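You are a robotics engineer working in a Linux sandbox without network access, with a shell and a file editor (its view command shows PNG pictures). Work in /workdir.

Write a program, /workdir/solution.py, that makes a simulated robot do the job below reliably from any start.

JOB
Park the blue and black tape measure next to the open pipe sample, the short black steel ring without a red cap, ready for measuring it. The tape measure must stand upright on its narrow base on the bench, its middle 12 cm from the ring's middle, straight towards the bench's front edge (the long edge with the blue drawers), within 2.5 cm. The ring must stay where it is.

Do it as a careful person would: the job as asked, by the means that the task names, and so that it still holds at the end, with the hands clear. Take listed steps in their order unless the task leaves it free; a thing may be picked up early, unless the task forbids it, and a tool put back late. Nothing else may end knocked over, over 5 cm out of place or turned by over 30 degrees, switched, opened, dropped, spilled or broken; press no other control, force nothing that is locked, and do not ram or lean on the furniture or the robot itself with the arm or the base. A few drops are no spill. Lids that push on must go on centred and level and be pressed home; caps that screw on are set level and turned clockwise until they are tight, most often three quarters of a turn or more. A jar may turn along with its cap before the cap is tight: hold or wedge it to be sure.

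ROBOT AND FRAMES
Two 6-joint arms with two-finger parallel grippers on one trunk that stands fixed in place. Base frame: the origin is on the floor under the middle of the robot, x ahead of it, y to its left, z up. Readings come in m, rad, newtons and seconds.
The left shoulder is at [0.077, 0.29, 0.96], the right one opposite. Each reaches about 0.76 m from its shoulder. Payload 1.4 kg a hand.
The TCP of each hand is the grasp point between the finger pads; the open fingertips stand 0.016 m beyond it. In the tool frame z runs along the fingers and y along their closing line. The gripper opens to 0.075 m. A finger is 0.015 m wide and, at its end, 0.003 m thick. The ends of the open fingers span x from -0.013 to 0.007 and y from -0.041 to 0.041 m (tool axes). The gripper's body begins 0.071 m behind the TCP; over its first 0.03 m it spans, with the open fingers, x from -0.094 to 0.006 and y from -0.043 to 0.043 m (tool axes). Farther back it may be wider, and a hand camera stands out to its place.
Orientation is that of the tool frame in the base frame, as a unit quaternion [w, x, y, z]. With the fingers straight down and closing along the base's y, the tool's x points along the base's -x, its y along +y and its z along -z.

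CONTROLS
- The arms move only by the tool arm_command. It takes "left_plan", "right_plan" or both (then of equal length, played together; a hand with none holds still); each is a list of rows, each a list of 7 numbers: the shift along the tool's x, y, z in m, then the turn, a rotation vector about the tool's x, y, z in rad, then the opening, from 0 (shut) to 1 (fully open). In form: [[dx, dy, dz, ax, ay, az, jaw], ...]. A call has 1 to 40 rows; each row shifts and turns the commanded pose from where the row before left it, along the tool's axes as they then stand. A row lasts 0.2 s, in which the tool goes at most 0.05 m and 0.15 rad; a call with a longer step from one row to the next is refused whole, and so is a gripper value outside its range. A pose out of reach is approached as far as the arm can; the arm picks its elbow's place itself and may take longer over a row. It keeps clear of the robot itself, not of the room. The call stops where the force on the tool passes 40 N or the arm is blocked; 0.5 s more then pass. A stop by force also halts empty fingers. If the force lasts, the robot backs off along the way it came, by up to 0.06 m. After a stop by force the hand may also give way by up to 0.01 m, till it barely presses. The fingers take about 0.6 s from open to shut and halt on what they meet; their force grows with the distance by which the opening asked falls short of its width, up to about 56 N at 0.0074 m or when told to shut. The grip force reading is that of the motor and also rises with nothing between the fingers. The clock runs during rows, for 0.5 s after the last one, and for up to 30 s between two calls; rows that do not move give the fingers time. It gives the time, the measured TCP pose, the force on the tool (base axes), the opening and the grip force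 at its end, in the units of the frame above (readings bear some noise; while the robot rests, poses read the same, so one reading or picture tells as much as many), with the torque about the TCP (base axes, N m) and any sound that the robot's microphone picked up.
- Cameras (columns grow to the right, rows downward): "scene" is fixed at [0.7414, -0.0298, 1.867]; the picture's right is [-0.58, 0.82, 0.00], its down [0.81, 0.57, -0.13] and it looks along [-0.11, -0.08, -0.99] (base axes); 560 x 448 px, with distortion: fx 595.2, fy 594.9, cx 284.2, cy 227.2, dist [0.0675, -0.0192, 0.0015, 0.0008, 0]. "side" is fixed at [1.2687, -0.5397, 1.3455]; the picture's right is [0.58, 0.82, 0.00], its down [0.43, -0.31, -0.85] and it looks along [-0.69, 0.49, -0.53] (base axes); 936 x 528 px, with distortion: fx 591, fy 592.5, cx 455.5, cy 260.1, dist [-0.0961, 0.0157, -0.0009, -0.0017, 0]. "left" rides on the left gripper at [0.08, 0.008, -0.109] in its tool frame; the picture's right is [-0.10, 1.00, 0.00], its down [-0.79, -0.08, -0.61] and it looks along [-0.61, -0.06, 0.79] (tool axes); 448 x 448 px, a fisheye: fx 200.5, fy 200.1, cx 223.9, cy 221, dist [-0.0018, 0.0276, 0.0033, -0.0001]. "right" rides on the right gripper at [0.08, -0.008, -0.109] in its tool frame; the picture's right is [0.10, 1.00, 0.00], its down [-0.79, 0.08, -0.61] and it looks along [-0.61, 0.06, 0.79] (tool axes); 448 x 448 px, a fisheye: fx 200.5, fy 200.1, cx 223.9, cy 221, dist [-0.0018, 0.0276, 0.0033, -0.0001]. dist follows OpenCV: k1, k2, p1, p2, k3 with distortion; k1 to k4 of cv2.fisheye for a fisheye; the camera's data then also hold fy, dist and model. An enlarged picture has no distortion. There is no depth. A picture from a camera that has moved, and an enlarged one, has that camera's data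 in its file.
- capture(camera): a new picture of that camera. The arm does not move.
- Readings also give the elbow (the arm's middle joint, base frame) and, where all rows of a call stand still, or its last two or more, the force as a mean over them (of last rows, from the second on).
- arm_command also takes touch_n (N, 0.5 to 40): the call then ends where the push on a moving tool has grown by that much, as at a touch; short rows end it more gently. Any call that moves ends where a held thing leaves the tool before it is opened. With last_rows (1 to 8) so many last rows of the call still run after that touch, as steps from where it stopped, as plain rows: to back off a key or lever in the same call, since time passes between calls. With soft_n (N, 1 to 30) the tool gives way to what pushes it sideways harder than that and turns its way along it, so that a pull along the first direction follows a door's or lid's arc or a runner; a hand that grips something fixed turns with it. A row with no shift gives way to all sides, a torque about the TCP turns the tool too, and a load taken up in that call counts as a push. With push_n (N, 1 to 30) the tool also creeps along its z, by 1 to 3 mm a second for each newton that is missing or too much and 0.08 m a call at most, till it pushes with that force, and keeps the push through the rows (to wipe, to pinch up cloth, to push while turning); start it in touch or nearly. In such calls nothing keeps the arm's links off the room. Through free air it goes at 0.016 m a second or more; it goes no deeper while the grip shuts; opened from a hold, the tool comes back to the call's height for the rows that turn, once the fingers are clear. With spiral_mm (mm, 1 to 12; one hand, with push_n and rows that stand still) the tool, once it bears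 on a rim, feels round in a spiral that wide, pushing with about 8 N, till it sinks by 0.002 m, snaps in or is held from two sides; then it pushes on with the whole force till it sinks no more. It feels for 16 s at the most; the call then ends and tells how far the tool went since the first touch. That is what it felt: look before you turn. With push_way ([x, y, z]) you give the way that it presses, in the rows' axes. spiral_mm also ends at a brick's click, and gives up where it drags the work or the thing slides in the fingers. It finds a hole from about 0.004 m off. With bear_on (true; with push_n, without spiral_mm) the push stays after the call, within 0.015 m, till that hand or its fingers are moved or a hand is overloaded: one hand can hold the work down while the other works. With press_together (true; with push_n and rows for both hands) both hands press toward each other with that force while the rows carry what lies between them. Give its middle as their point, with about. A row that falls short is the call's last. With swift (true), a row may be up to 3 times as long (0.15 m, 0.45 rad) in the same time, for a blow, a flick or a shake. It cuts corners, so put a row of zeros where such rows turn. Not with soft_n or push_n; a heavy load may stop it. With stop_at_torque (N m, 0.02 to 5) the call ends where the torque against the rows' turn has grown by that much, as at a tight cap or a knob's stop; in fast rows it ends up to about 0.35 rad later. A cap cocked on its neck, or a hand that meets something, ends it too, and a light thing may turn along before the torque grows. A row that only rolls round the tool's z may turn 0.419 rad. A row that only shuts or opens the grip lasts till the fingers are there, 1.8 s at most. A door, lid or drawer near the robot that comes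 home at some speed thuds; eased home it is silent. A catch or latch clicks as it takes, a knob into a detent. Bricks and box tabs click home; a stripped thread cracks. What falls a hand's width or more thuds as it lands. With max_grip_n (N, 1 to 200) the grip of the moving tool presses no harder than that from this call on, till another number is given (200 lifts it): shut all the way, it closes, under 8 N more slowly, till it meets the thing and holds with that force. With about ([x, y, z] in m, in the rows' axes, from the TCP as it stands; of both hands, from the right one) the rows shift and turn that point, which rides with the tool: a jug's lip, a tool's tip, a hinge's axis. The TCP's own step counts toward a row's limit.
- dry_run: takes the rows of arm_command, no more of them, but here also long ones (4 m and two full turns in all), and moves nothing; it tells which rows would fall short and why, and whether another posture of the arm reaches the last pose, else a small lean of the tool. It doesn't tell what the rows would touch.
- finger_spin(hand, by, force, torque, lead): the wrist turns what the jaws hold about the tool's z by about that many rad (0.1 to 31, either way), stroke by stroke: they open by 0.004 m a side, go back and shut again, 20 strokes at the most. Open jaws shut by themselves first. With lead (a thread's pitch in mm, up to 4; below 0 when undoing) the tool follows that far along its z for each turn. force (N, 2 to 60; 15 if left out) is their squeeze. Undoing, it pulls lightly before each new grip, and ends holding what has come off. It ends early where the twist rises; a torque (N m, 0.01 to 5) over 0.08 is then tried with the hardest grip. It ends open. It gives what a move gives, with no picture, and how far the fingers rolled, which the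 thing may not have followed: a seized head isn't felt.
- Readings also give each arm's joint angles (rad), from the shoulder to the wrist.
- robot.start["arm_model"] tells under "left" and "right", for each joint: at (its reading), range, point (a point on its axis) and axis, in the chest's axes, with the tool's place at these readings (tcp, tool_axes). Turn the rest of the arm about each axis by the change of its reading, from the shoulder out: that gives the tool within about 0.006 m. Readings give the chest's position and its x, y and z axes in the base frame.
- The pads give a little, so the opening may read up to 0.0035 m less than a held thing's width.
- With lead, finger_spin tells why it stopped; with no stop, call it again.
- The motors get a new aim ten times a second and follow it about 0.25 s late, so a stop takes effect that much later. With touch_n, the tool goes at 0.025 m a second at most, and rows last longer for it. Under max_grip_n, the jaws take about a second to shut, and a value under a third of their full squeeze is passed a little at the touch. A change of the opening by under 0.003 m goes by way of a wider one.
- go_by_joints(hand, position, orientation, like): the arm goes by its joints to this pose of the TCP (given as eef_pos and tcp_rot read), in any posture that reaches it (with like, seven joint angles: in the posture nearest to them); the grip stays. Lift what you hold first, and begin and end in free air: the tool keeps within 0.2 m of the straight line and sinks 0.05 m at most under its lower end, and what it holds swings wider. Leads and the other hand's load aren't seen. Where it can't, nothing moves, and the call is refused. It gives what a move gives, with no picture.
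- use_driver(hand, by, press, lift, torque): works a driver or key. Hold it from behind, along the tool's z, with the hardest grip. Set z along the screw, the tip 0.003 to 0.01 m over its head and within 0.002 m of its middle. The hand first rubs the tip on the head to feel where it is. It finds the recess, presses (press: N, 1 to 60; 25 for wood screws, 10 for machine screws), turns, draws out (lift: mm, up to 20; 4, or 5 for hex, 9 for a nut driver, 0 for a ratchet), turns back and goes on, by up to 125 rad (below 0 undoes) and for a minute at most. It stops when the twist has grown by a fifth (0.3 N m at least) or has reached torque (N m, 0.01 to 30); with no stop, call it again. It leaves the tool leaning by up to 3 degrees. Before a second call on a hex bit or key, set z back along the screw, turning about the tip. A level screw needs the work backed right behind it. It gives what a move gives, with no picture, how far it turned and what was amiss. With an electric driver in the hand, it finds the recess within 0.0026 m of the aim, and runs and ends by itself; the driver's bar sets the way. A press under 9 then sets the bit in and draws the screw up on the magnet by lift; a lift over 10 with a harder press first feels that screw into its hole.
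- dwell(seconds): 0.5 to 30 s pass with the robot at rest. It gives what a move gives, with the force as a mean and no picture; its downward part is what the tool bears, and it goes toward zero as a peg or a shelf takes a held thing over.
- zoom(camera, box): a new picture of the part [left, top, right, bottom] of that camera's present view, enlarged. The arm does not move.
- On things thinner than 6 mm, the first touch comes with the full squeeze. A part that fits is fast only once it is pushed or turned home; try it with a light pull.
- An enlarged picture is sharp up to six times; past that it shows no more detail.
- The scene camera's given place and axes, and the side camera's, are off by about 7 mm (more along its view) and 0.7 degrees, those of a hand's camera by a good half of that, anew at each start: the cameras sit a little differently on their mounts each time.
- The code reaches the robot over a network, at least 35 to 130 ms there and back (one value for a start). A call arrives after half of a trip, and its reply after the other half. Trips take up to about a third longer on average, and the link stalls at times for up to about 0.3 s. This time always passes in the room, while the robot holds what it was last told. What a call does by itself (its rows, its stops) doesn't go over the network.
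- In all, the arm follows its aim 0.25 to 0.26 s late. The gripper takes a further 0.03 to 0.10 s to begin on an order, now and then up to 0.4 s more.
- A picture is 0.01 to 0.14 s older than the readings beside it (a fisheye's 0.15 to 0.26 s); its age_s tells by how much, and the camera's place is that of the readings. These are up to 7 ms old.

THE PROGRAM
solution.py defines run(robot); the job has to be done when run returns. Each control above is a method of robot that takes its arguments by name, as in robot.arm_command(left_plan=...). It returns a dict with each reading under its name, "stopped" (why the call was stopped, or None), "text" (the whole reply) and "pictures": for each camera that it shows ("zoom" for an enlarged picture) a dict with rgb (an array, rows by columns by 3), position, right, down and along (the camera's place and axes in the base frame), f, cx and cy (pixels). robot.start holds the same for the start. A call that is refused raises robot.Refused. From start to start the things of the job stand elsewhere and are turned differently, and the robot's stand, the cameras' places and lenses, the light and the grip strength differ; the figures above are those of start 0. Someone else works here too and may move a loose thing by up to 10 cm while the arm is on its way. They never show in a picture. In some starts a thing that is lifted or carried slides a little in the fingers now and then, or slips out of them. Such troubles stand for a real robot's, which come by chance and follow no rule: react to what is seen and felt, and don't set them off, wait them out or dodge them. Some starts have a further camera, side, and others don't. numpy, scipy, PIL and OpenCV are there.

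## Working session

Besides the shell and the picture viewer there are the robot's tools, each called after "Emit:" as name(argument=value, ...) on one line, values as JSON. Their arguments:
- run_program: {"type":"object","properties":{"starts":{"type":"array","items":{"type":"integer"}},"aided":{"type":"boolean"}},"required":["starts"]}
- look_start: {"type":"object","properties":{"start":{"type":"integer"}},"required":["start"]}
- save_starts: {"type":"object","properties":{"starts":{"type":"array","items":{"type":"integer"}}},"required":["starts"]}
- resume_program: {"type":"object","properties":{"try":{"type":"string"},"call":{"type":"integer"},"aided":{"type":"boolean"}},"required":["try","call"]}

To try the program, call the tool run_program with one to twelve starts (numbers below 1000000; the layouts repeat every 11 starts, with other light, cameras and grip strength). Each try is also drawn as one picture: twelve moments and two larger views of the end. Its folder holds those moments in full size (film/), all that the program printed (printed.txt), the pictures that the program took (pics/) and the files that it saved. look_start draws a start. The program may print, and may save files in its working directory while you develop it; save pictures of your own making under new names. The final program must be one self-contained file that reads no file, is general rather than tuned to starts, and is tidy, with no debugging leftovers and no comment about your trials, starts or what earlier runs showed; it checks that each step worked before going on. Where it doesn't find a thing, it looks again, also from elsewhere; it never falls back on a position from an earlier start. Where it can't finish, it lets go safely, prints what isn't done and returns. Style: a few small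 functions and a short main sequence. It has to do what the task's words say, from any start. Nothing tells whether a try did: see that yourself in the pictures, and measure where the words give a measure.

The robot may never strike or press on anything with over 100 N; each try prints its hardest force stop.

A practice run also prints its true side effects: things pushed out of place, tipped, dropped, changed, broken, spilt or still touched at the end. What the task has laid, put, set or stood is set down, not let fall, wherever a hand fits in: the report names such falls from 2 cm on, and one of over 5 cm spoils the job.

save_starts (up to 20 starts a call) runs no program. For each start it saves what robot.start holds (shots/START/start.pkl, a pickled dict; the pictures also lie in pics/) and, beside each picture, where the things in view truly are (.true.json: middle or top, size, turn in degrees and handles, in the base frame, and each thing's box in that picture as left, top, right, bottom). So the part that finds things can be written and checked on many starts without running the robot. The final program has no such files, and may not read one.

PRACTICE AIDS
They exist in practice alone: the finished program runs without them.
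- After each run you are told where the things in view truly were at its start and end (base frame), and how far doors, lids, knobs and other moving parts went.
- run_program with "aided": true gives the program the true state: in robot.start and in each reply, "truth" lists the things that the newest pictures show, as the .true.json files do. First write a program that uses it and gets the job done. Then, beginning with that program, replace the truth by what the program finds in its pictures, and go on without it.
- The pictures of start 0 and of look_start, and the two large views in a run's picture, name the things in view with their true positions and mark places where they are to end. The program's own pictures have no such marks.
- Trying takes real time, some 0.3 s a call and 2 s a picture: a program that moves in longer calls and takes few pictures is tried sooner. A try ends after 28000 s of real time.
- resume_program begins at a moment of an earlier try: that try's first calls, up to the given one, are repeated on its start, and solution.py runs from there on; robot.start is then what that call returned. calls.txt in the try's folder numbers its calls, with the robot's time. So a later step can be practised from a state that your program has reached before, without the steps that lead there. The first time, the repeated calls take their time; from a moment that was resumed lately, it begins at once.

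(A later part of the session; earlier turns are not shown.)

```bash
cd /workdir; cat > dev/src.py <<'E'
"""Stand the tape measure 12 cm in front of the open pipe ring."""
from collections import namedtuple

import cv2
import numpy as np
from scipy.ndimage import map_coordinates
from scipy.optimize import least_squares, minimize
from scipy.spatial.transform import Rotation

GAP = 0.12
GOOD_ENOUGH = 0.010
ROUNDS = 7

BENCH_Z = 0.85
SEARCH_AREA = (0.33, 0.98, -0.38, 0.33)
TAPE_SIZE = np.array([0.072, 0.032, 0.067])
RING_RADIUS, RING_WALL, RING_HEIGHT = 0.038, 0.006, 0.06

GRIP_BACK, GRIP_UP = 0.008, 0.014
STAND_OFF = 0.10
LIFT = 0.018
UP = np.array([0.0, 0.0, 1.0])

Tape = namedtuple("Tape", "score middle yaw upright")
Grasp = namedtuple("Grasp", "side pitch pick_yaw place place_yaw")


class Setback(Exception):
    """A step did not work; the program lets go and looks again."""


def turn(yaw):
    return Rotation.from_euler("z", yaw).as_matrix()


def wrap(angle, period):
    return (angle + period / 2) % period - period / 2


def project(pic, points):
    """Pixels (column, row) of base-frame points."""
    d = points - pic["position"]
    x, y, z = d @ pic["right"], d @ pic["down"], d @ pic["along"]
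    k = pic.get("dist", np.zeros(5))
    if pic.get("model") == "fisheye":
        r = np.hypot(x, y) + 1e-9
        t = np.arctan2(r, z)
        s = t * np.polyval([*k[::-1], 1], t * t) / r
        u, v = x * s, y * s
    else:
        x, y = np.clip([x, y] / np.maximum(z, 1e-3), -1.5, 1.5)
        r2 = x * x + y * y
        s = 1 + k[0] * r2 + k[1] * r2 ** 2 + k[4] * r2 ** 3
        u = x * s + 2 * k[2] * x * y + k[3] * (r2 + 2 * x * x)
        v = y * s + 2 * k[3] * x * y + k[2] * (r2 + 2 * y * y)
    return np.stack([pic["cx"] + pic["f"] * u, pic["cy"] + pic.get("fy", pic["f"]) * v], -1)


def sample(image, pixels, outside=np.nan):
    return map_coordinates(image, [pixels[..., 1], pixels[..., 0]], order=1, cval=outside)


def plane_grid(z, step, area=SEARCH_AREA):
    x, y = np.meshgrid(np.arange(area[0], area[1], step), np.arange(area[2], area[3], step), indexing="ij")
    return np.stack([x, y, np.full_like(x, z)], -1)


def with_colours(pic, around=(0.63, -0.05), span=0.2):
    """Add red, green and blue images, each as a share of the bare bench's value."""
    rgb = cv2.GaussianBlur(np.asarray(pic["rgb"], np.float32), (0, 0), 0.6)
    area = np.repeat(around[:2], 2) + span * np.array([-1, 1, -1, 1])
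    pixels = project(pic, plane_grid(BENCH_Z, span / 20, area))
    bench = np.stack([sample(rgb[..., c], pixels, 0).ravel() for c in range(3)], -1)
    level = bench.sum(1)
    low, high = np.percentile(level[level > 0], [50, 85])
    red, green, blue = np.moveaxis(rgb / np.median(bench[(level >= low) & (level <= high)], 0), -1, 0)
    return dict(pic, red=red, green=green, blue=blue)


def refine(score, guess, steps):
    guess = np.asarray(guess, float)
    options = dict(initial_simplex=np.vstack([guess, guess + np.diag(steps)]), xatol=3e-4, fatol=1e-3, maxfev=400)
    return minimize(lambda v: -score(v), guess, method="Nelder-Mead", options=options).x


def rim_score(pic, centres):
    angle = np.linspace(0, 2 * np.pi, 32, endpoint=False)
    spokes = np.stack([np.cos(angle), np.sin(angle), 0 * angle], -1)
    inner, rim, outer = (
        sample(pic["green"], project(pic, centres[..., None, :] + spokes * (RING_RADIUS + k * RING_WALL)))
        for k in (-1.4, -0.5, 0.4))
    return np.nan_to_num(2 * np.tanh((rim - inner) / 0.25) + np.tanh(abs(rim - outer) / 0.25)).mean(-1) / 3


def find_ring(pic):
    """Middle of the ring whose bare rim stands out round an open bore, or None."""
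    grid = plane_grid(BENCH_Z + RING_HEIGHT, 0.003).reshape(-1, 3)
    grid = grid[rim_score(pic, grid).argmax()] + plane_grid(0, 0.0005, (-0.003, 0.003) * 2).reshape(-1, 3)
    score = rim_score(pic, grid)
    return grid[score.argmax()] - RING_HEIGHT / 2 * UP if score.max() > 0.6 else None


def find_inward(pic):
    """Unit vector square to the bench's front edge, pointing in over the bench, or None."""
    offsets, run = np.arange(0.18, 0.6, 0.002), np.arange(-0.7, 0.7, 0.01)
    edges = []
    for yaw in np.radians(np.arange(-35, 35.1, 0.5)):
        inward, along = turn(yaw).T[:2]
        lines = offsets[:, None, None] * inward + run[:, None] * along + BENCH_Z * UP
        off, on, further = (sample(pic["blue"], project(pic, lines + k * inward)) for k in (-0.003, 0.003, 0.03))
        step = np.clip((np.minimum(on, further) - off) / 0.4, 0, 1) * (further < 1.5)
        edges.append((np.nansum(step, 1).max() * 0.01, yaw))
    length, yaw = max(edges)
    return turn(yaw)[:, 0] if length > 0.2 else None


def tape_shape():
    """Corner points of the case and its side discs, about the tape measure's middle."""
    half = TAPE_SIZE / 2
    arc, circle = np.linspace(0, np.pi, 13), np.linspace(0, 2 * np.pi, 16, endpoint=False)
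    case = np.r_[np.c_[half[0] * np.cos(arc), half[2] + 0.041 * (np.sin(arc) - 1)],
                 [[0.001 - half[0], -half[2]], [half[0] - 0.001, -half[2]]]]
    disc = 0.026 * np.c_[np.cos(circle), np.sin(circle)] - [0.002, 0.001]
    return np.concatenate([np.insert(part, 1, side * y, axis=1) for side in (-1, 1)
                           for part, y in ((case, half[1] - 0.0005), (disc, half[1] + 0.003))])


TAPE_POINTS = tape_shape()


def outline(pic, middle, axes):
    """Evenly spaced pixels round the tape measure at this pose, with their outward normals."""
    hull = cv2.convexHull(project(pic, middle + TAPE_POINTS @ axes.T).astype(np.float32))[:, 0].astype(float)
    sides = np.roll(hull, -1, 0) - hull
    lengths = np.hypot(*sides.T) + 1e-9
    ends = np.cumsum(lengths)
    at = (np.arange(64) + 0.5) / 64 * ends[-1]
    i = np.searchsorted(ends, at)
    along = sides[i] / lengths[i, None]
    return hull[i] + along * (at - ends[i] + lengths[i])[:, None], along[:, ::-1] * [1, -1]


def outline_score(pic, middle, axes, reach):
    """How well this pose fits: dark within the outline, lighter about `reach` pixels outside it."""
    points, normals = outline(pic, middle, axes)
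    steps = reach * np.array([0.5, 1.0, 1.5])[:, None, None] * normals
    inside, outside = sample(pic["red"], points - steps, 1.0), sample(pic["red"], points + steps, 0.0)
    centre = points.mean(0)
    core = sample(pic["red"], centre + np.array([0.3, 0.65])[:, None, None] * (points - centre), 1.0)
    return np.tanh((np.minimum(outside, 1.1) - inside) / 0.5).mean() - np.clip(core - 0.6, 0, 0.5).mean()


def best_fit(score, seeds, steps):
    """Refine the most promising seeds from coarse to fine; return the best score and its values."""
    seeds = sorted(seeds, key=lambda v: -score(v, 4.0))[:3]
    for reach, scale in ((3.0, 2), (1.5, 1)):
        seeds = [refine(lambda v: score(v, reach), seed, scale * np.array(steps)) for seed in seeds]
    return max(((score(v, 1.5), v) for v in seeds), key=lambda fit: fit[0])


def blue_spots(pic):
    red, green, blue = pic["red"], pic["green"], pic["blue"]
    mask = (blue - red > 0.22) & (blue > 1.45 * red) & (blue > 1.1 * green)
    grid = plane_grid(BENCH_Z + 0.05, 0.002)
    top = sample(mask.astype(float), project(pic, grid), 0) > 0.4
    count, labels = cv2.connectedComponents(cv2.dilate(top.astype(np.uint8), np.ones((13, 13), np.uint8)))
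    spots = [grid[(labels == k) & top] for k in range(1, count)]
    return [spot.mean(0) for spot in spots if len(spot) >= 6]


def fit_on_bench(pic, spot, upright):
    z = BENCH_Z + TAPE_SIZE[2 if upright else 1] / 2
    ray = spot - pic["position"]
    x, y, _ = spot + ray * (z - spot[2]) / ray[2]
    lean = Rotation.from_euler("x", 0 if upright else np.pi / 2).as_matrix()
    span = np.arange(-0.032, 0.033, 0.008)
    yaws = np.arange(0, np.pi if upright else 2 * np.pi, np.pi / 6)
    score, v = best_fit(lambda v, reach: outline_score(pic, np.array([v[0], v[1], z]), turn(v[2]) @ lean, reach),
                        [(x + dx, y + dy, yaw) for dx in span for dy in span for yaw in yaws], [0.002, 0.002, 0.1])
    return Tape(score, np.array([v[0], v[1], z]), v[2], upright)


def find_tape(pic):
    """The best fit of the tape measure, standing or lying, round any blue spot, or None."""
    fits = [fit_on_bench(pic, spot, upright) for spot in blue_spots(pic) for upright in (True, False)]
    return max((fit for fit in fits if fit.score > 0.36), key=lambda fit: fit.score, default=None)


def sight_tape(hand, guess, yaw, span):
    """The tape measure's middle as the hand's camera sees it, within about `span` of the guess."""
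    pic = with_colours(hand.robot.capture(camera=hand.side)["pictures"][hand.side], guess, 0.1)
    heading = turn(yaw)

    def score(v, reach):
        axes = heading @ Rotation.from_euler("xz", v[3:]).as_matrix()
        doubt = 0.01 * np.sum(np.square(v / np.array([span, span, span, 0.1, 0.1])))
        return outline_score(pic, guess + heading @ v[:3], axes, reach) - doubt

    steps = np.arange(-span, span + 1e-6, 0.005)
    seeds = [(x, y, z, 0, 0) for x in (-span / 2, 0, span / 2) for y in steps for z in steps]
    value, v = best_fit(score, seeds, [0.003, 0.001, 0.001, 0.03, 0.03])
    print(f"sight {value:.2f}", (v[:3] * 1000).round(), np.degrees(v[3:]).round(1), (guess + heading @ v[:3]).round(4))
    if value < 0.3:
        raise Setback("the hand's camera does not see the tape measure where it was")
    return guess + heading @ v[:3]


def tool_axes(pitch, yaw):
    """Fingers pitched forward from straight down, heading along yaw, closing level."""
    return turn(yaw) @ Rotation.from_euler("y", np.pi - pitch).as_matrix()


def grip_pose(middle, pitch, yaw, back=0.0):
    axes = tool_axes(pitch, yaw)
    return middle + turn(yaw) @ [-GRIP_BACK, 0, GRIP_UP] - back * axes[:, 2], axes


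class Hand:
    """One arm with its gripper; keeps track of the commanded pose."""

    def __init__(self, robot, side):
        self.robot, self.side, self.reading = robot, side, robot.start
        self.aim, self.jaw = self.pose(), 1.0

    def pose(self):
        w, x, y, z = self.reading[f"{self.side}_tcp_rot"]
        return np.array(self.reading[f"{self.side}_eef_pos"]), Rotation.from_quat([x, y, z, w]).as_matrix()

    def holds_tape(self):
        return abs(self.reading[f"{self.side}_grip_width"] - TAPE_SIZE[1]) < 0.008

    def move(self, position, axes, step=0.03):
        start, start_axes = self.aim
        spin = Rotation.from_matrix(start_axes.T @ axes).as_rotvec()
        n = int(np.clip(np.ceil(max(np.linalg.norm(position - start) / step, np.linalg.norm(spin) / 0.12)), 1, 40))
        shift = start_axes.T @ (position - start) / n
        rows = [[*Rotation.from_rotvec(-spin * i / n).apply(shift), *spin / n, self.jaw] for i in range(n)]
        self.reading = self.robot.arm_command(**{f"{self.side}_plan": np.array(rows).tolist()})
        self.aim = self.pose() if self.reading["stopped"] else (position, axes)
        if self.reading["stopped"]:
            raise Setback(f"the {self.side} arm stopped: {self.reading['stopped']}")

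    def steer(self, position, axes, step=0.015, within=0.003, tries=3):
        """Move until the readings show this pose, making up for sag and friction."""
        for _ in range(tries):
            now, now_axes = self.pose()
            self.move(self.aim[0] + position - now, axes @ now_axes.T @ self.aim[1], step)
            if np.linalg.norm(position - self.pose()[0]) < within:
                break

    def set_jaw(self, jaw):
        self.jaw = jaw
        self.move(*self.aim)

    def park(self):
        self.move(np.array([0.26, 0.33 if self.side == "left" else -0.33, BENCH_Z + 0.18]), tool_axes(0, 0), 0.04)

    def reaches(self, position, axes):
        """Whether the arm gets to this pose with its elbow still bent and its joints off their stops."""
        model = self.robot.start["arm_model"][self.side]
        joints = [i for i, (low, high) in enumerate(model["range"]) if high > low]
        at, points, axis, limits = (np.array(model[key])[joints] for key in ("at", "point", "axis", "range"))
        limits = limits + [0.1, -0.1]
        limits[2, 0] = 0.65

        def miss(q):
            place = np.array(model["tcp"])
            frame = np.array(model["tool_axes"]).T
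            for point, rot in zip(points[::-1], Rotation.from_rotvec(axis * (q - at)[:, None]).as_matrix()[::-1]):
                place, frame = point + rot @ (place - point), rot @ frame
            return np.r_[place + self.robot.start["chest position"] - position, 0.1 * (frame - axes).ravel()]

        fit = least_squares(miss, [0.4, 0.8, 1.2, 0.4, 1.6, 0.2], bounds=limits.T, max_nfev=30)
        return np.linalg.norm(fit.fun) < 0.002


def survey(robot):
    """The tape measure, the ring and the inward direction, as one fixed camera sees them."""
    for camera in [c for c in ("scene", "scene", "side") if c in robot.start["pictures"]]:
        pic = with_colours(robot.capture(camera=camera)["pictures"][camera])
        found = find_tape(pic), find_ring(pic), find_inward(pic)
        if all(item is not None for item in found):
            return found
    raise Setback("the tape measure, the ring or the bench's edge is not in sight")


def choose_grasp(hands, tape, goal, inward):
    """An arm and tilt that reach both ends; failing that, a stop on the way for the other arm to take over."""
    square = np.arctan2(inward[1], inward[0])
    between = np.array([0.52, 0.0, goal[2]])
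    for share in np.linspace(0, 1, 6):
        place = goal + share * (between - goal)
        for pitch in np.radians([45, 50, 55, 35]):
            for side in sorted(hands, key=lambda s: (s == "left") != (tape.middle[1] + place[1] > 0)):
                hand, inwards = hands[side], -1 if side == "left" else 1
                picks = [wrap(tape.yaw, np.pi) + inwards * skew for skew in (0, 0.15)]
                pick = next((yaw for yaw in picks if all(
                    hand.reaches(*grip_pose(tape.middle, pitch, yaw, back)) for back in (0, STAND_OFF))), None)
                if pick is None:
                    continue
                for yaw in (square, square + inwards * 0.25):
                    if hand.reaches(*grip_pose(place, pitch, yaw)):
                        return Grasp(side, pitch, pick, place, yaw)
    raise Setback("the tape measure is out of reach")


def pick_up(hand, tape, grasp):
    """Close in under the hand's camera and grip; return the tape measure's middle in the arm's readings."""
    middle, yaw = tape.middle, grasp.pick_yaw + wrap(tape.yaw - grasp.pick_yaw, np.pi)
    hand.move(*grip_pose(middle, grasp.pitch, grasp.pick_yaw, STAND_OFF))
    middle = sight_tape(hand, middle, yaw, 0.045)
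    for back in (0.05, 0.0):
        hand.steer(*grip_pose(middle, grasp.pitch, grasp.pick_yaw, back))
        middle = sight_tape(hand, middle, yaw, 0.02)
    hand.steer(*grip_pose(middle, grasp.pitch, grasp.pick_yaw))
    hand.set_jaw(0.0)
    if not hand.holds_tape():
        raise Setback("the fingers missed the tape measure")
    return middle


def carry(hand, grasp, start, end, inward):
    """Lift clear of the bench, keep in front of the ring, and set down at the end."""
    level = start - max(0.0, (start - end) @ inward) * inward
    stops = [(start, grasp.pick_yaw), (level, grasp.pick_yaw), (end, grasp.place_yaw)]
    for middle, yaw in stops:
        hand.steer(*grip_pose(middle + LIFT * UP, grasp.pitch, yaw), within=0.006)
        if not hand.holds_tape():
            raise Setback("the tape measure slipped out")
    hand.move(*grip_pose(end, grasp.pitch, grasp.place_yaw), 0.006)


def let_go(hand):
    hand.set_jaw(1.0)
    position, axes = hand.aim
    hand.move(position - STAND_OFF * axes[:, 2], axes, 0.02)
    hand.park()


def run(robot):
    hands = {side: Hand(robot, side) for side in ("left", "right")}
    for hand in hands.values():
        hand.park()
    for _ in range(ROUNDS):
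        hand = None
        try:
            tape, ring, inward = survey(robot)
            goal = ring - GAP * inward
            goal[2] = tape.middle[2]
            error = np.linalg.norm(goal - tape.middle)
            print("survey", tape, ring, inward, goal - tape.middle)
            if error < GOOD_ENOUGH and tape.upright:
                print("done", error)
                return
            if not tape.upright:
                print("lying")
                return
            grasp = choose_grasp(hands, tape, goal, inward)
            print(grasp)
            hand = hands[grasp.side]
            start = pick_up(hand, tape, grasp)
            carry(hand, grasp, start, start + grasp.place - tape.middle, inward)
        except Setback as setback:
            print(setback)
        if hand:
            let_go(hand)
E
cat > dev/tail.py <<'E'


_run = run
class _Spy:
    def __init__(self, robot):
        self._r = robot; self.start = robot.start; self.Refused = robot.Refused; self.n = 0
        self.show(robot.start)
    def show(self, r):
        T = r.get("truth") or []
        for t in T:
            if t["name"] == "tape measure": print("      T tape", t["centre"], t["yaw"], "tilt", t["tilt"], "foot", t["foot_top_z"][0], end="")
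        for t in T:
            if t["name"] == "pipe sample ring" and t["centre"][0] < self.start["truth"][1]["top"][0] + 0.15: print("  ring", t["centre"], end="")
        if T: print()
    def __getattr__(self, name):
        f = getattr(self._r, name)
        def call(**k):
            r = f(**k); self.n += 1
            if name == "arm_command":
                h = "left" if "left_plan" in k else "right"
                w, x, y, z = r[h + "_tcp_rot"]; R = Rotation.from_quat([x, y, z, w]).as_matrix()
                print(f"   #{self.n} t{r['time']} {h[0]} n{len(k[h+'_plan'])}", r[h + "_eef_pos"], f"pitch {np.degrees(np.arccos(-R[2,2])):.1f} yaw {np.degrees(np.arctan2(-R[0,1],R[1,1])):.1f} roll {np.degrees(np.arcsin(R[2,1])):.1f}", "w", r[h + "_grip_width"], "F", r[h + "_ft_force"], r["stopped"] or "", [l for l in r["text"].split("\n") if "sound" in l or "hear" in l] or "")
                if "truth" in self.start and abs(r[h + "_grip_width"] - 0.032) < 0.01:
                    self.n += 1; self.show(self._r.capture(camera=h))
            else:
                print(f"   #{self.n} {name} {k}"); self.show(r)
            return r
        return call
def run(robot):
    np.set_printoptions(precision=4, suppress=True, linewidth=200)
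    _run(_Spy(robot))
E
cat dev/src.py dev/tail.py > solution.py; python3 -c "
import solution as S,numpy as np
print(S.tool_axes(0,0).round(2), S.tool_axes(0.8,0).round(2))"
```

```text
[[-1.  0.  0.]
 [ 0.  1.  0.]
 [-0.  0. -1.]] [[-0.7   0.    0.72]
 [ 0.    1.    0.  ]
 [-0.72  0.   -0.7 ]]
```

Emit:
run_program(starts=[0,1,2,4], aided=true)

```text
start 0: the program ran to its end; ended at 74 s after 69 calls; force stops 0; side effects: none; picture: runs/005_start0/film.png
truly, at the start (base frame, m): tape measure middle [0.66, 0.054, 0.883], turned 0.0 degrees; checking bench top top [0.815, -0.07, 0.85], turned -90.0 degrees
truly, at the end (base frame, m): tape measure middle [0.694, -0.046, 0.883], turned 14.0 degrees; checking bench top top [0.815, -0.07, 0.85], turned -90.0 degrees; gauge anvil middle [0.67, -0.35, 0.93], slid to -0.0 (shut 0.0, open 0.062)
truly, parts that move: gauge anvil slides from 0 (shut) to 62 (open) mm: -0 at the start, -0 to -0 on the way, -0 at the end; left bench drawer slides from 0 (shut) to 340 (open) mm: 0 at the start, 0 to 0 on the way, 0 at the end; gauge power key slides from 0 (shut) to 4 (open) mm: -0 at the start, -0 to -0 on the way, -0 at the end
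 55.1 yaw -4.1 roll 0.2 w 0.0751 F [-5.8, -3.8, -3.1]  
   #47 t54.6 r n1 [0.6552, -0.0255, 0.9084] pitch 55.3 yaw -4.2 roll 0.3 w 0.0751 F [3.1, 1.2, 0.5]  
   #48 t55.8 r n1 [0.6555, -0.0252, 0.909] pitch 55.5 yaw -4.4 roll 0.3 w 0.0317 F [-1.4, -1.5, 0.3]  
      T tape [0.655, -0.031, 0.884] -5.0 tilt 1 foot 0.85  ring [0.814, -0.043, 0.88]
   #50 t56.9 r n1 [0.6479, -0.03, 0.9141] pitch 53.1 yaw -4.3 roll -1.4 w 0.0317 F [-12.7, -7.2, -4.8]  
      T tape [0.647, -0.036, 0.889] -5.0 tilt 4 foot 0.853  ring [0.814, -0.043, 0.88]
   #52 t57.8 r n1 [0.6534, -0.0265, 0.9212] pitch 54.4 yaw -4.2 roll -0.2 w 0.0317 F [0.3, 0.8, -3.4]  
      T tape [0.652, -0.032, 0.895] -5.0 tilt 2 foot 0.86  ring [0.814, -0.043, 0.88]
   #54 t58.8 r n1 [0.6553, -0.0255, 0.9165] pitch 54.8 yaw -4.3 roll -0.1 w 0.0317 F [7.6, 4.7, -1.9]  
      T tape [0.654, -0.031, 0.89] -5.0 tilt 2 foot 0.855  ring [0.814, -0.043, 0.88]
   #56 t59.8 r n1 [0.654, -0.0271, 0.9173] pitch 54.4 yaw -4.4 roll -0.3 w 0.0317 F [-5.2, -2.8, -5.1]  
      T tape [0.653, -0.032, 0.891] -5.0 tilt 2 foot 0.856  ring [0.814, -0.043, 0.88]
   #58 t61.2 r n3 [0.6966, -0.0384, 0.9429] pitch 56.9 yaw 13.6 roll 1.8 w 0.0317 F [-8.4, -3.0, -2.8]  
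      T tape [0.685, -0.047, 0.889] 13.0 tilt 3 foot 0.854  ring [0.814, -0.043, 0.88]
   #60 t62.6 r n2 [0.6909, -0.0409, 0.9109] pitch 53.8 yaw 14.5 roll 0.5 w 0.0317 F [-6.3, -2.4, -2.9]  
      T tape [0.688, -0.045, 0.885] 14.0 tilt 2 foot 0.85  ring [0.814, -0.043, 0.88]
   #62 t63.6 r n1 [0.6922, -0.0412, 0.9285] pitch 55.0 yaw 14.7 roll -0.1 w 0.0317 F [4.1, 2.6, -2.9]  
      T tape [0.689, -0.046, 0.901] 14.0 tilt 1 foot 0.867  ring [0.814, -0.043, 0.88]
   #64 t66.0 r n8 [0.6948, -0.0397, 0.9092] pitch 55.7 yaw 14.3 roll 0.1 w 0.0317 F [7.3, 3.3, 4.8]  
      T tape [0.693, -0.045, 0.884] 14.0 tilt 0 foot 0.85  ring [0.814, -0.043, 0.88]
   #66 t68.6 r n1 [0.6948, -0.0407, 0.9094] pitch 55.8 yaw 14.3 roll 0.1 w 0.0747 F [-0.1, -0.4, 0.4]  
   #67 t70.3 r n5 [0.6132, -0.0622, 0.9534] pitch 53.6 yaw 14.7 roll -0.5 w 0.0747 F [7.5, 3.2, 0.4]  
   #68 t73.3 r n12 [0.2622, -0.3282, 1.0293] pitch 0.4 yaw -0.0 roll 0.2 w 0.0747 F [6.5, 0.9, 3.2]  
   #69 capture {'camera': 'scene'}
      T tape [0.694, -0.046, 0.883] 14.0 tilt 1 foot 0.85
survey Tape(score=np.float32(0.4967988), middle=array([ 0.7013, -0.0435,  0.8835]), yaw=np.float64(0.23715745001421762), upright=True) [ 0.821  -0.0405  0.88  ] [1. 0. 0.] [-0.0003  0.003   0.    ]
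done 0.0030360814180763226

start 1: the program ran to its end; ended at 29 s after 28 calls; force stops 0; side effects: none; picture: runs/005_start1/film.png
truly, at the start (base frame, m): tape measure middle [0.563, -0.005, 0.883], turned 0.0 degrees; checking bench top top [0.715, -0.12, 0.85], turned -90.0 degrees; gauge anvil middle [0.57, -0.4, 0.93], slid to -0.0 (shut 0.0, open 0.062)
truly, at the end (base frame, m): tape measure middle [0.591, -0.095, 0.883], turned 0.0 degrees; checking bench top top [0.715, -0.12, 0.85], turned -90.0 degrees; gauge anvil middle [0.57, -0.4, 0.93], slid to -0.0 (shut 0.0, open 0.062); left bench drawer middle [0.451, -0.445, 0.679], slid to 0.0 (shut 0.0, open 0.34)
truly, parts that move: gauge anvil slides from 0 (shut) to 62 (open) mm: -0 at the start, -0 to -0 on the way, -0 at the end; left bench drawer slides from 0 (shut) to 340 (open) mm: 0 at the start, 0 to 0 on the way, 0 at the end; gauge power key slides from 0 (shut) to 4 (open) mm: -0 at the start, -0 to -0 on the way, -0 at the end
ght'}
      T tape [0.563, -0.005, 0.883] 0.0 tilt 1 foot 0.85  ring [0.718, -0.098, 0.88]
sight 0.54 [ 8. -1. -5.] [ 1.7 -0.8] [ 0.5741 -0.0037  0.8777]
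   #8 t12.8 r n5 [0.5648, -0.0037, 0.8902] pitch 45.0 yaw 0.1 roll 0.1 w 0.0751 F [-8.2, -4.8, -0.6]  
   #9 capture {'camera': 'right'}
      T tape [0.563, -0.005, 0.883] 0.0 tilt 1 foot 0.85  ring [0.718, -0.098, 0.88]
sight 0.65 [-5. -2.  3.] [ 2.3 -0.8] [ 0.5688 -0.0053  0.8808]
   #10 t13.9 r n1 [0.5639, -0.0037, 0.8906] pitch 44.8 yaw 0.3 roll 0.0 w 0.0751 F [-1.6, -1.0, -0.7]  
   #11 t14.7 r n1 [0.5618, -0.005, 0.8888] pitch 44.6 yaw 0.2 roll -0.1 w 0.0751 F [5.2, 4.7, -0.8]  
   #12 t15.4 r n1 [0.561, -0.0049, 0.8954] pitch 45.0 yaw 0.3 roll 0.0 w 0.0751 F [6.5, 3.7, 0.2]  
   #13 t16.6 r n1 [0.5601, -0.0059, 0.8945] pitch 44.9 yaw 0.1 roll -0.1 w 0.0317 F [5.1, 3.4, 1.1]  
      T tape [0.563, -0.005, 0.884] 1.0 tilt 0 foot 0.85  ring [0.718, -0.098, 0.88]
   #15 t17.6 r n2 [0.5523, -0.011, 0.8971] pitch 42.6 yaw 0.2 roll -1.8 w 0.0317 F [-1.8, -2.2, -4.5]  
      T tape [0.555, -0.011, 0.885] 1.0 tilt 3 foot 0.85  ring [0.718, -0.098, 0.88]
   #17 t18.6 r n2 [0.5585, -0.0057, 0.9079] pitch 44.0 yaw 0.4 roll -0.4 w 0.0317 F [-0.4, -0.9, -4.9]  
      T tape [0.561, -0.005, 0.896] 1.0 tilt 1 foot 0.862  ring [0.718, -0.098, 0.88]
   #19 t19.4 r n1 [0.5608, -0.0057, 0.91] pitch 44.4 yaw 0.1 roll -0.0 w 0.0317 F [-5.7, -3.5, -5.5]  
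      T tape [0.563, -0.004, 0.898] 1.0 tilt 1 foot 0.864  ring [0.718, -0.098, 0.88]
   #21 t21.4 r n7 [0.5963, -0.0932, 0.9162] pitch 45.0 yaw -0.4 roll 0.6 w 0.0317 F [8.4, 6.5, -0.6]  
      T tape [0.599, -0.091, 0.905] 0.0 tilt 0 foot 0.871  ring [0.718, -0.098, 0.88]
   #23 t23.8 r n9 [0.5885, -0.097, 0.8939] pitch 43.6 yaw 0.1 roll -0.0 w 0.0317 F [-0.2, 0.0, 0.7]  
      T tape [0.591, -0.095, 0.884] 1.0 tilt 1 foot 0.85  ring [0.718, -0.098, 0.88]
   #25 t25.3 r n1 [0.5917, -0.0957, 0.8961] pitch 44.5 yaw 0.0 roll 0.1 w 0.0747 F [-2.9, -1.3, 1.1]  
   #26 t26.8 r n5 [0.528, -0.0955, 0.9613] pitch 44.9 yaw 0.4 roll -0.0 w 0.0747 F [3.2, 1.0, -0.6]  
   #27 t29.1 r n9 [0.2628, -0.3309, 1.0295] pitch 0.5 yaw -0.1 roll -0.3 w 0.0747 F [0.3, 0.5, -1.4]  
   #28 capture {'camera': 'scene'}
      T tape [0.591, -0.095, 0.883] 0.0 tilt 1 foot 0.85
survey Tape(score=np.float32(0.59829825), middle=array([ 0.5908, -0.0973,  0.8835]), yaw=np.float64(0.010208353018518319), upright=True) [ 0.717 -0.1    0.88 ] [1. 0. 0.] [ 0.0062 -0.0027  0.    ]
done 0.006765455341705027

start 2: the program ran to its end; ended at 32 s after 33 calls; force stops 0; side effects: none; picture: runs/005_start2/film.png
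truly, at the start (base frame, m): tape measure middle [0.608, 0.002, 0.883], turned 0.0 degrees; checking bench top top [0.765, -0.12, 0.85], turned -90.0 degrees; gauge anvil middle [0.62, -0.4, 0.93], slid to -0.0 (shut 0.0, open 0.062)
truly, at the end (base frame, m): tape measure middle [0.65, -0.1, 0.883], turned 4.0 degrees; checking bench top top [0.765, -0.12, 0.85], turned -90.0 degrees; gauge anvil middle [0.62, -0.4, 0.93], slid to -0.0 (shut 0.0, open 0.062); left bench drawer middle [0.501, -0.445, 0.679], slid to 0.0 (shut 0.0, open 0.34)
truly, parts that move: gauge anvil slides from 0 (shut) to 62 (open) mm: -0 at the start, -0 to -0 on the way, -0 at the end; left bench drawer slides from 0 (shut) to 340 (open) mm: 0 at the start, 0 to 0 on the way, 0 at the end; gauge power key slides from 0 (shut) to 4 (open) mm: -0 at the start, -0 to -0 on the way, -0 at the end
': 'right'}
      T tape [0.608, 0.002, 0.883] 0.0 tilt 1 foot 0.85  ring [0.77, -0.102, 0.88]
sight 0.62 [-0. -4.  2.] [ 7.9 -4.3] [ 0.6203 -0.0006  0.8868]
   #12 t16.0 r n1 [0.6095, -0.0014, 0.8828] pitch 43.2 yaw -0.7 roll -0.8 w 0.0749 F [7.5, 5.9, 0.5]  
   #13 t16.9 r n2 [0.6134, -0.0003, 0.9032] pitch 45.4 yaw -0.5 roll 0.1 w 0.0749 F [0.3, 0.9, 0.1]  
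   #14 t18.1 r n1 [0.6133, 0.0006, 0.9042] pitch 45.6 yaw -0.3 roll 0.4 w 0.0315 F [6.8, 4.9, 0.5]  
      T tape [0.609, 0.002, 0.885] 3.0 tilt 7 foot 0.85  ring [0.77, -0.102, 0.88]
   #16 t18.9 r n1 [0.6092, -0.0027, 0.9164] pitch 43.8 yaw -0.4 roll -0.7 w 0.0315 F [-7.3, -3.6, -3.4]  
      T tape [0.602, -0.003, 0.894] 3.0 tilt 8 foot 0.857  ring [0.77, -0.102, 0.88]
   #18 t19.7 r n1 [0.6106, 0.0001, 0.9117] pitch 43.9 yaw -0.6 roll -0.4 w 0.0315 F [5.6, 4.4, -3.7]  
      T tape [0.604, -0.001, 0.891] 3.0 tilt 8 foot 0.854  ring [0.77, -0.102, 0.88]
   #20 t20.5 r n1 [0.6096, -0.0024, 0.9088] pitch 43.8 yaw -0.7 roll -0.6 w 0.0315 F [7.9, 5.5, -2.8]  
      T tape [0.604, -0.001, 0.889] 3.0 tilt 8 foot 0.852  ring [0.77, -0.102, 0.88]
   #22 t21.3 r n1 [0.6136, 0.0002, 0.9258] pitch 45.6 yaw -0.8 roll 0.6 w 0.0315 F [-4.8, -2.7, -2.4]  
      T tape [0.608, 0.001, 0.907] 3.0 tilt 7 foot 0.871  ring [0.77, -0.102, 0.88]
   #24 t23.5 r n8 [0.65, -0.1023, 0.9067] pitch 44.1 yaw -1.0 roll -0.1 w 0.0315 F [0.5, 0.6, -4.4]  
      T tape [0.646, -0.099, 0.888] 2.0 tilt 7 foot 0.852  ring [0.77, -0.102, 0.88]
   #26 t24.3 r n1 [0.6519, -0.1014, 0.9184] pitch 44.8 yaw -0.4 roll 0.2 w 0.0315 F [6.6, 3.4, -3.4]  
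      T tape [0.648, -0.097, 0.899] 3.0 tilt 7 foot 0.863  ring [0.77, -0.102, 0.88]
   #28 t26.7 r n9 [0.653, -0.1003, 0.9025] pitch 45.3 yaw -0.4 roll 0.2 w 0.0315 F [-1.9, -0.1, -0.1]  
      T tape [0.649, -0.097, 0.886] 3.0 tilt 7 foot 0.85  ring [0.77, -0.102, 0.88]
   #30 t27.7 r n1 [0.6514, -0.1008, 0.8979] pitch 44.9 yaw -0.3 roll 0.1 w 0.0746 F [-0.1, 0.5, -0.7]  
   #31 t29.2 r n5 [0.5852, -0.1014, 0.967] pitch 45.0 yaw -0.2 roll 0.2 w 0.0746 F [6.2, 1.5, 0.3]  
   #32 t31.8 r n10 [0.2634, -0.3298, 1.0293] pitch 0.2 yaw -0.0 roll 0.0 w 0.0746 F [1.0, 0.9, 1.0]  
   #33 capture {'camera': 'scene'}
      T tape [0.65, -0.1, 0.883] 4.0 tilt 1 foot 0.85
survey Tape(score=np.float32(0.40876937), middle=array([ 0.6503, -0.1179,  0.8835]), yaw=np.float64(0.07640467843556165), upright=True) [ 0.77  -0.119  0.88 ] [ 1.     -0.0087 -0.    ] [-0.0003 -0.      0.    ]
done 0.0002829589688579983

start 4: the program ran to its end; ended at 33 s after 30 calls; force stops 0; side effects: none; picture: runs/005_start4/film.png
truly, at the start (base frame, m): tape measure middle [0.613, 0.021, 0.883], turned 0.0 degrees; checking bench top top [0.765, -0.12, 0.85], turned -90.0 degrees
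truly, at the end (base frame, m): tape measure middle [0.628, -0.094, 0.883], turned -1.0 degrees; checking bench top top [0.765, -0.12, 0.85], turned -90.0 degrees; gauge anvil middle [0.62, -0.4, 0.93], slid to -0.0 (shut 0.0, open 0.062); left bench drawer middle [0.502, -0.445, 0.679], slid to 0.0 (shut 0.0, open 0.34)
truly, parts that move: gauge anvil slides from 0 (shut) to 62 (open) mm: -0 at the start, -0 to -0 on the way, -0 at the end; left bench drawer slides from 0 (shut) to 340 (open) mm: 0 at the start, 0 to 0 on the way, 0 at the end; gauge power key slides from 0 (shut) to 4 (open) mm: -0 at the start, -0 to -0 on the way, -0 at the end
34, 0.0216, 0.8858] pitch 45.6 yaw 9.2 roll 0.1 w 0.0753 F [-6.7, -3.7, 0.1]  
   #9 t14.5 r n1 [0.6212, 0.0201, 0.878] pitch 44.4 yaw 9.3 roll -0.1 w 0.0753 F [0.1, 0.9, 0.1]  
   #10 t15.3 r n1 [0.6199, 0.0193, 0.8754] pitch 44.3 yaw 9.3 roll -0.2 w 0.0753 F [-2.5, -1.2, -1.2]  
   #11 capture {'camera': 'right'}
      T tape [0.613, 0.021, 0.883] 0.0 tilt 1 foot 0.85  ring [0.747, -0.103, 0.88]
sight 0.47 [-6. -2.  8.] [ 2.9 -2.6] [0.6231 0.0193 0.8782]
   #12 t16.9 r n2 [0.6161, 0.0182, 0.8912] pitch 44.8 yaw 9.3 roll 0.0 w 0.0753 F [12.4, 9.0, 0.0]  
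   #13 t18.6 r n1 [0.6145, 0.0163, 0.8913] pitch 44.4 yaw 9.2 roll -0.3 w 0.0318 F [5.1, 2.5, 0.2]  
      T tape [0.612, 0.021, 0.884] 8.0 tilt 1 foot 0.85  ring [0.747, -0.103, 0.88]
   #15 t19.8 r n2 [0.6107, 0.015, 0.8977] pitch 42.7 yaw 9.2 roll -0.7 w 0.0318 F [6.9, 4.3, -2.1]  
      T tape [0.608, 0.019, 0.888] 9.0 tilt 3 foot 0.853  ring [0.747, -0.103, 0.88]
   #17 t20.6 r n1 [0.6126, 0.0172, 0.9019] pitch 43.7 yaw 9.5 roll -0.3 w 0.0317 F [-1.4, -0.8, -3.7]  
      T tape [0.61, 0.02, 0.894] 9.0 tilt 2 foot 0.859  ring [0.747, -0.103, 0.88]
   #19 t21.5 r n1 [0.615, 0.0183, 0.9099] pitch 44.9 yaw 9.5 roll 0.2 w 0.0317 F [-1.4, -1.7, -3.0]  
      T tape [0.613, 0.022, 0.902] 9.0 tilt 1 foot 0.868  ring [0.747, -0.103, 0.88]
   #21 t22.4 r n1 [0.6155, 0.0175, 0.9104] pitch 45.0 yaw 9.0 roll -0.1 w 0.0317 F [0.4, 1.1, -3.3]  
      T tape [0.613, 0.021, 0.903] 8.0 tilt 1 foot 0.869  ring [0.747, -0.103, 0.88]
   #23 t24.9 r n9 [0.6301, -0.101, 0.9132] pitch 46.2 yaw 0.1 roll 0.2 w 0.0326 F [8.6, 4.7, -1.3]  
      T tape [0.624, -0.095, 0.884] -1.0 tilt 3 foot 0.85  ring [0.747, -0.103, 0.88]
   #25 t27.3 r n9 [0.6333, -0.101, 0.9103] pitch 47.3 yaw 0.8 roll 0.4 w 0.0325 F [-0.2, 1.5, 3.5]  
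      T tape [0.627, -0.095, 0.884] 0.0 tilt 2 foot 0.85  ring [0.747, -0.103, 0.88]
   #27 t28.4 r n1 [0.6304, -0.1052, 0.8953] pitch 45.4 yaw 0.5 roll 0.0 w 0.075 F [2.7, 2.1, 1.6]  
   #28 t30.1 r n5 [0.5626, -0.106, 0.959] pitch 44.9 yaw 0.9 roll 0.0 w 0.075 F [8.9, 4.3, 2.2]  
   #29 t32.7 r n10 [0.2625, -0.3309, 1.0305] pitch 0.4 yaw -0.5 roll -0.3 w 0.075 F [1.7, -0.3, -0.6]  
   #30 capture {'camera': 'scene'}
      T tape [0.628, -0.094, 0.883] -1.0 tilt 1 foot 0.85
survey Tape(score=np.float32(0.45693856), middle=array([ 0.6288, -0.0851,  0.8835]), yaw=np.float64(0.006426865483464833), upright=True) [ 0.7485 -0.0935  0.88  ] [1.     0.0087 0.    ] [-0.0003 -0.0094  0.    ]
done 0.009423799790173017
```

```bash
cd /workdir; sed -e 's/  ring.*//' -e 's/ F \[.*\]//' runs/005_start0/printed.txt | grep -v capture | cut -c1-190 | head -84; for s in 2 4; do echo; grep -E "sight|Grasp|survey" runs/005_start$s/printed.txt | cut -c1-200; done
```

```text
      T tape [0.66, 0.054, 0.883] 0.0 tilt 1 foot 0.85
   #1 t1.7 l n5 [0.2632, 0.3306, 1.0295] pitch 0.3 yaw 0.1 roll 0.2 w 0.0749  
   #2 t3.7 r n7 [0.2598, -0.3299, 1.0281] pitch 0.8 yaw -0.1 roll -0.7 w 0.0751  
      T tape [0.66, 0.054, 0.883] 0.0 tilt 1 foot 0.85
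survey Tape(score=np.float32(0.5683655), middle=array([0.6679, 0.0553, 0.8835]), yaw=np.float64(-0.007728312942887601), upright=True) [ 0.821  -0.0405  0.88  ] [1. 0. 0.] [ 0.0331 -0.0958  0
Grasp(side='left', pitch=np.float64(0.9599310885968813), pick_yaw=np.float64(-0.007728312942887561), place=array([ 0.6648, -0.0324,  0.8835]), place_yaw=np.float64(-0.25))
   #4 t10.6 l n15 [0.5758, 0.0591, 0.9572] pitch 54.8 yaw -0.2 roll -0.3 w 0.0749  
      T tape [0.66, 0.054, 0.883] 0.0 tilt 1 foot 0.85
sight 0.61 [  9.  -5. -14.] [4.  2.9] [0.6771 0.0498 0.8696]
   #6 t12.8 l n5 [0.6265, 0.0474, 0.9133] pitch 55.1 yaw -0.3 roll 0.2 w 0.0749  
   #7 t13.7 l n1 [0.6285, 0.0491, 0.9136] pitch 55.0 yaw -0.6 roll 0.1 w 0.0749  
      T tape [0.66, 0.054, 0.883] 0.0 tilt 1 foot 0.85
sight 0.62 [-5.  5.  7.] [ 1.7 -2.2] [0.6723 0.0551 0.8766]
   #9 t15.4 l n3 [0.6662, 0.0547, 0.893] pitch 55.8 yaw -0.7 roll -0.3 w 0.0749  
   #10 t16.2 l n1 [0.6646, 0.054, 0.8917] pitch 55.0 yaw -0.9 roll -0.0 w 0.0749  
      T tape [0.66, 0.054, 0.883] 0.0 tilt 1 foot 0.85
sight 0.68 [-4.  0.  2.] [ 0.8 -3.6] [0.6687 0.0553 0.8789]
   #12 t17.6 l n1 [0.6607, 0.0585, 0.8823] pitch 54.0 yaw -0.3 roll 0.7 w 0.0749  
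   #13 t18.6 l n1 [0.6599, 0.0559, 0.8835] pitch 54.1 yaw -0.4 roll 0.3 w 0.0749  
   #14 t19.5 l n1 [0.6606, 0.0554, 0.891] pitch 54.8 yaw -0.4 roll -0.0 w 0.0749  
   #15 t20.7 l n1 [0.6609, 0.0559, 0.8927] pitch 55.1 yaw -0.3 roll -0.3 w 0.0319  
      T tape [0.66, 0.055, 0.884] 1.0 tilt 0 foot 0.85
   #17 t21.9 l n2 [0.6535, 0.0592, 0.8947] pitch 52.4 yaw -0.3 roll 1.2 w 0.0319  
      T tape [0.652, 0.059, 0.885] 1.0 tilt 3 foot 0.85
   #19 t23.1 l n2 [0.6577, 0.0558, 0.9045] pitch 53.7 yaw -0.5 roll 0.5 w 0.0319  
      T tape [0.656, 0.055, 0.894] 1.0 tilt 2 foot 0.859
   #21 t24.1 l n1 [0.663, 0.0553, 0.9112] pitch 55.1 yaw -0.3 roll -0.1 w 0.0319  
      T tape [0.662, 0.053, 0.901] 1.0 tilt 0 foot 0.868
   #23 t25.3 l n1 [0.6578, 0.0557, 0.9063] pitch 54.7 yaw -0.7 roll 0.2 w 0.0319  
      T tape [0.656, 0.055, 0.896] 1.0 tilt 1 foot 0.862
   #25 t27.2 l n6 [0.6607, -0.0308, 0.9298] pitch 56.7 yaw -14.2 roll -1.4 w 0.0319  
      T tape [0.66, -0.032, 0.92] -13.0 tilt 2 foot 0.885
   #27 t28.4 l n2 [0.6558, -0.029, 0.9053] pitch 54.1 yaw -14.8 roll 0.2 w 0.0319  
      T tape [0.655, -0.029, 0.895] -13.0 tilt 1 foot 0.86
   #29 t29.7 l n1 [0.6583, -0.0317, 0.9118] pitch 55.1 yaw -14.4 roll 0.1 w 0.0319  
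      T tape [0.657, -0.032, 0.9] -13.0 tilt 1 foot 0.866
   #31 t32.2 l n8 [0.6564, -0.0302, 0.8933] pitch 55.0 yaw -14.4 roll 0.2 w 0.0319  
      T tape [0.655, -0.031, 0.884] -13.0 tilt 1 foot 0.85
   #33 t34.4 l n1 [0.6572, -0.0292, 0.8934] pitch 55.0 yaw -14.3 roll 0.2 w 0.0748  
   #34 t36.3 l n6 [0.5779, -0.0094, 0.9431] pitch 54.1 yaw -14.6 roll 0.2 w 0.0748  
   #35 t39.3 l n12 [0.2623, 0.3296, 1.0279] pitch 0.1 yaw 0.2 roll -0.0 w 0.0748  
      T tape [0.655, -0.031, 0.883] -13.0 tilt 1 foot 0.85
survey Tape(score=np.float32(0.5511874), middle=array([ 0.663 , -0.0292,  0.8835]), yaw=np.float64(-0.2264924673830913), upright=True) [ 0.821  -0.0405  0.88  ] [1. 0. 0.] [ 0.038  -0.0113  
Grasp(side='right', pitch=np.float64(0.9599310885968813), pick_yaw=np.float64(-0.07649246738309126), place=array([ 0.701 , -0.0405,  0.8835]), place_yaw=np.float64(0.25))
   #37 t45.9 r n15 [0.573, -0.0232, 0.9581] pitch 54.6 yaw -4.2 roll 0.6 w 0.0751  
      T tape [0.655, -0.031, 0.883] -13.0 tilt 1 foot 0.85
sight 0.50 [18. 12.  1.] [0.7 3.4] [ 0.6832 -0.0218  0.8843]
   #39 t48.1 r n5 [0.634, -0.0156, 0.9296] pitch 55.9 yaw -5.0 roll -0.1 w 0.0751  
   #40 t49.0 r n1 [0.6354, -0.0175, 0.9286] pitch 55.2 yaw -4.3 roll -0.2 w 0.0751  
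      T tape [0.655, -0.031, 0.883] -13.0 tilt 1 foot 0.85
sight 0.51 [-14.  -9.   5.] [ 1.4 -0.9] [ 0.6673 -0.0279  0.8895]
   #42 t50.6 r n3 [0.6578, -0.0291, 0.9014] pitch 54.8 yaw -4.4 roll -0.0 w 0.0751  
   #43 t51.4 r n1 [0.6612, -0.0271, 0.9048] pitch 55.1 yaw -4.5 roll 0.1 w 0.0751  
      T tape [0.655, -0.031, 0.883] -13.0 tilt 1 foot 0.85
sight 0.50 [-5. -0.  2.] [3.7 2.9] [ 0.6626 -0.0272  0.8911]
   #45 t52.7 r n1 [0.6518, -0.03, 0.8823] pitch 52.9 yaw -4.2 roll -1.2 w 0.0751  
   #46 t53.7 r n2 [0.6556, -0.0258, 0.9079] pitch 55.1 yaw -4.1 roll 0.2 w 0.0751  
   #47 t54.6 r n1 [0.6552, -0.0255, 0.9084] pitch 55.3 yaw -4.2 roll 0.3 w 0.0751  
   #48 t55.8 r n1 [0.6555, -0.0252, 0.909] pitch 55.5 yaw -4.4 roll 0.3 w 0.0317  
      T tape [0.655, -0.031, 0.884] -5.0 tilt 1 foot 0.85
   #50 t56.9 r n1 [0.6479, -0.03, 0.9141] pitch 53.1 yaw -4.3 roll -1.4 w 0.0317  
      T tape [0.647, -0.036, 0.889] -5.0 tilt 4 foot 0.853
   #52 t57.8 r n1 [0.6534, -0.0265, 0.9212] pitch 54.4 yaw -4.2 roll -0.2 w 0.0317  
      T tape [0.652, -0.032, 0.895] -5.0 tilt 2 foot 0.86
   #54 t58.8 r n1 [0.6553, -0.0255, 0.9165] pitch 54.8 yaw -4.3 roll -0.1 w 0.0317  
      T tape [0.654, -0.031, 0.89] -5.0 tilt 2 foot 0.855
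   #56 t59.8 r n1 [0.654, -0.0271, 0.9173] pitch 54.4 yaw -4.4 roll -0.3 w 0.0317  
      T tape [0.653, -0.032, 0.891] -5.0 tilt 2 foot 0.856
   #58 t61.2 r n3 [0.6966, -0.0384, 0.9429] pitch 56.9 yaw 13.6 roll 1.8 w 0.0317  
      T tape [0.685, -0.047, 0.889] 13.0 tilt 3 foot 0.854
   #60 t62.6 r n2 [0.6909, -0.0409, 0.9109] pitch 53.8 yaw 14.5 roll 0.5 w 0.0317  
      T tape [0.688, -0.045, 0.885] 14.0 tilt 2 foot 0.85
   #62 t63.6 r n1 [0.6922, -0.0412, 0.9285] pitch 55.0 yaw 14.7 roll -0.1 w 0.0317  
      T tape [0.689, -0.046, 0.901] 14.0 tilt 1 foot 0.867
   #64 t66.0 r n8 [0.6948, -0.0397, 0.9092] pitch 55.7 yaw 14.3 roll 0.1 w 0.0317  
      T tape [0.693, -0.045, 0.884] 14.0 tilt 0 foot 0.85
   #66 t68.6 r n1 [0.6948, -0.0407, 0.9094] pitch 55.8 yaw 14.3 roll 0.1 w 0.0747  
   #67 t70.3 r n5 [0.6132, -0.0622, 0.9534] pitch 53.6 yaw 14.7 roll -0.5 w 0.0747  
   #68 t73.3 r n12 [0.2622, -0.3282, 1.0293] pitch 0.4 yaw -0.0 roll 0.2 w 0.0747  
      T tape [0.694, -0.046, 0.883] 14.0 tilt 1 foot 0.85
survey Tape(score=np.float32(0.4967988), middle=array([ 0.7013, -0.0435,  0.8835]), yaw=np.float64(0.23715745001421762), upright=True) [ 0.821  -0.0405  0.88  ] [1. 0. 0.] [-0.0003  0.003   
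done 0.0030360814180763226

survey Tape(score=np.float32(0.43234125), middle=array([ 0.6102, -0.0163,  0.8835]), yaw=np.float64(-0.012848339841903535), upright=True) [ 0.77  -0.119  0.88 ] [ 1.     -0.0087 -0.    ] [ 0.0398 -0.1
Grasp(side='right', pitch=np.float64(0.7853981633974483), pick_yaw=np.float64(-0.012848339841903478), place=array([ 0.65  , -0.118 ,  0.8835]), place_yaw=np.float64(-0.008726646259971648))
sight 0.57 [19. 27. -1.] [ 6.  -4.7] [0.6295 0.0101 0.8829]
sight 0.55 [-9. -7.  2.] [ 7.2 -3.6] [0.6204 0.0035 0.8847]
sight 0.62 [-0. -4.  2.] [ 7.9 -4.3] [ 0.6203 -0.0006  0.8868]
survey Tape(score=np.float32(0.40876937), middle=array([ 0.6503, -0.1179,  0.8835]), yaw=np.float64(0.07640467843556165), upright=True) [ 0.77  -0.119  0.88 ] [ 1.     -0.0087 -0.    ] [-0.0003 -0.   

survey Tape(score=np.float32(0.5527541), middle=array([0.6136, 0.0308, 0.8835]), yaw=np.float64(0.010333793567234552), upright=True) [ 0.7485 -0.0935  0.88  ] [1.     0.0087 0.    ] [ 0.0149 -0.1253  
Grasp(side='right', pitch=np.float64(0.7853981633974483), pick_yaw=np.float64(0.1603337935672345), place=array([ 0.6285, -0.0945,  0.8835]), place_yaw=np.float64(0.008726646259971648))
sight 0.59 [ 11. -10. -16.] [ 0.8 -2.6] [0.6243 0.0205 0.8677]
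sight 0.53 [5. 1. 2.] [-0.6 -4.1] [0.6292 0.0213 0.8698]
sight 0.47 [-6. -2.  8.] [ 2.9 -2.6] [0.6231 0.0193 0.8782]
survey Tape(score=np.float32(0.45693856), middle=array([ 0.6288, -0.0851,  0.8835]), yaw=np.float64(0.006426865483464833), upright=True) [ 0.7485 -0.0935  0.88  ] [1.     0.0087 0.    ] [-0.0003 -0.00
```

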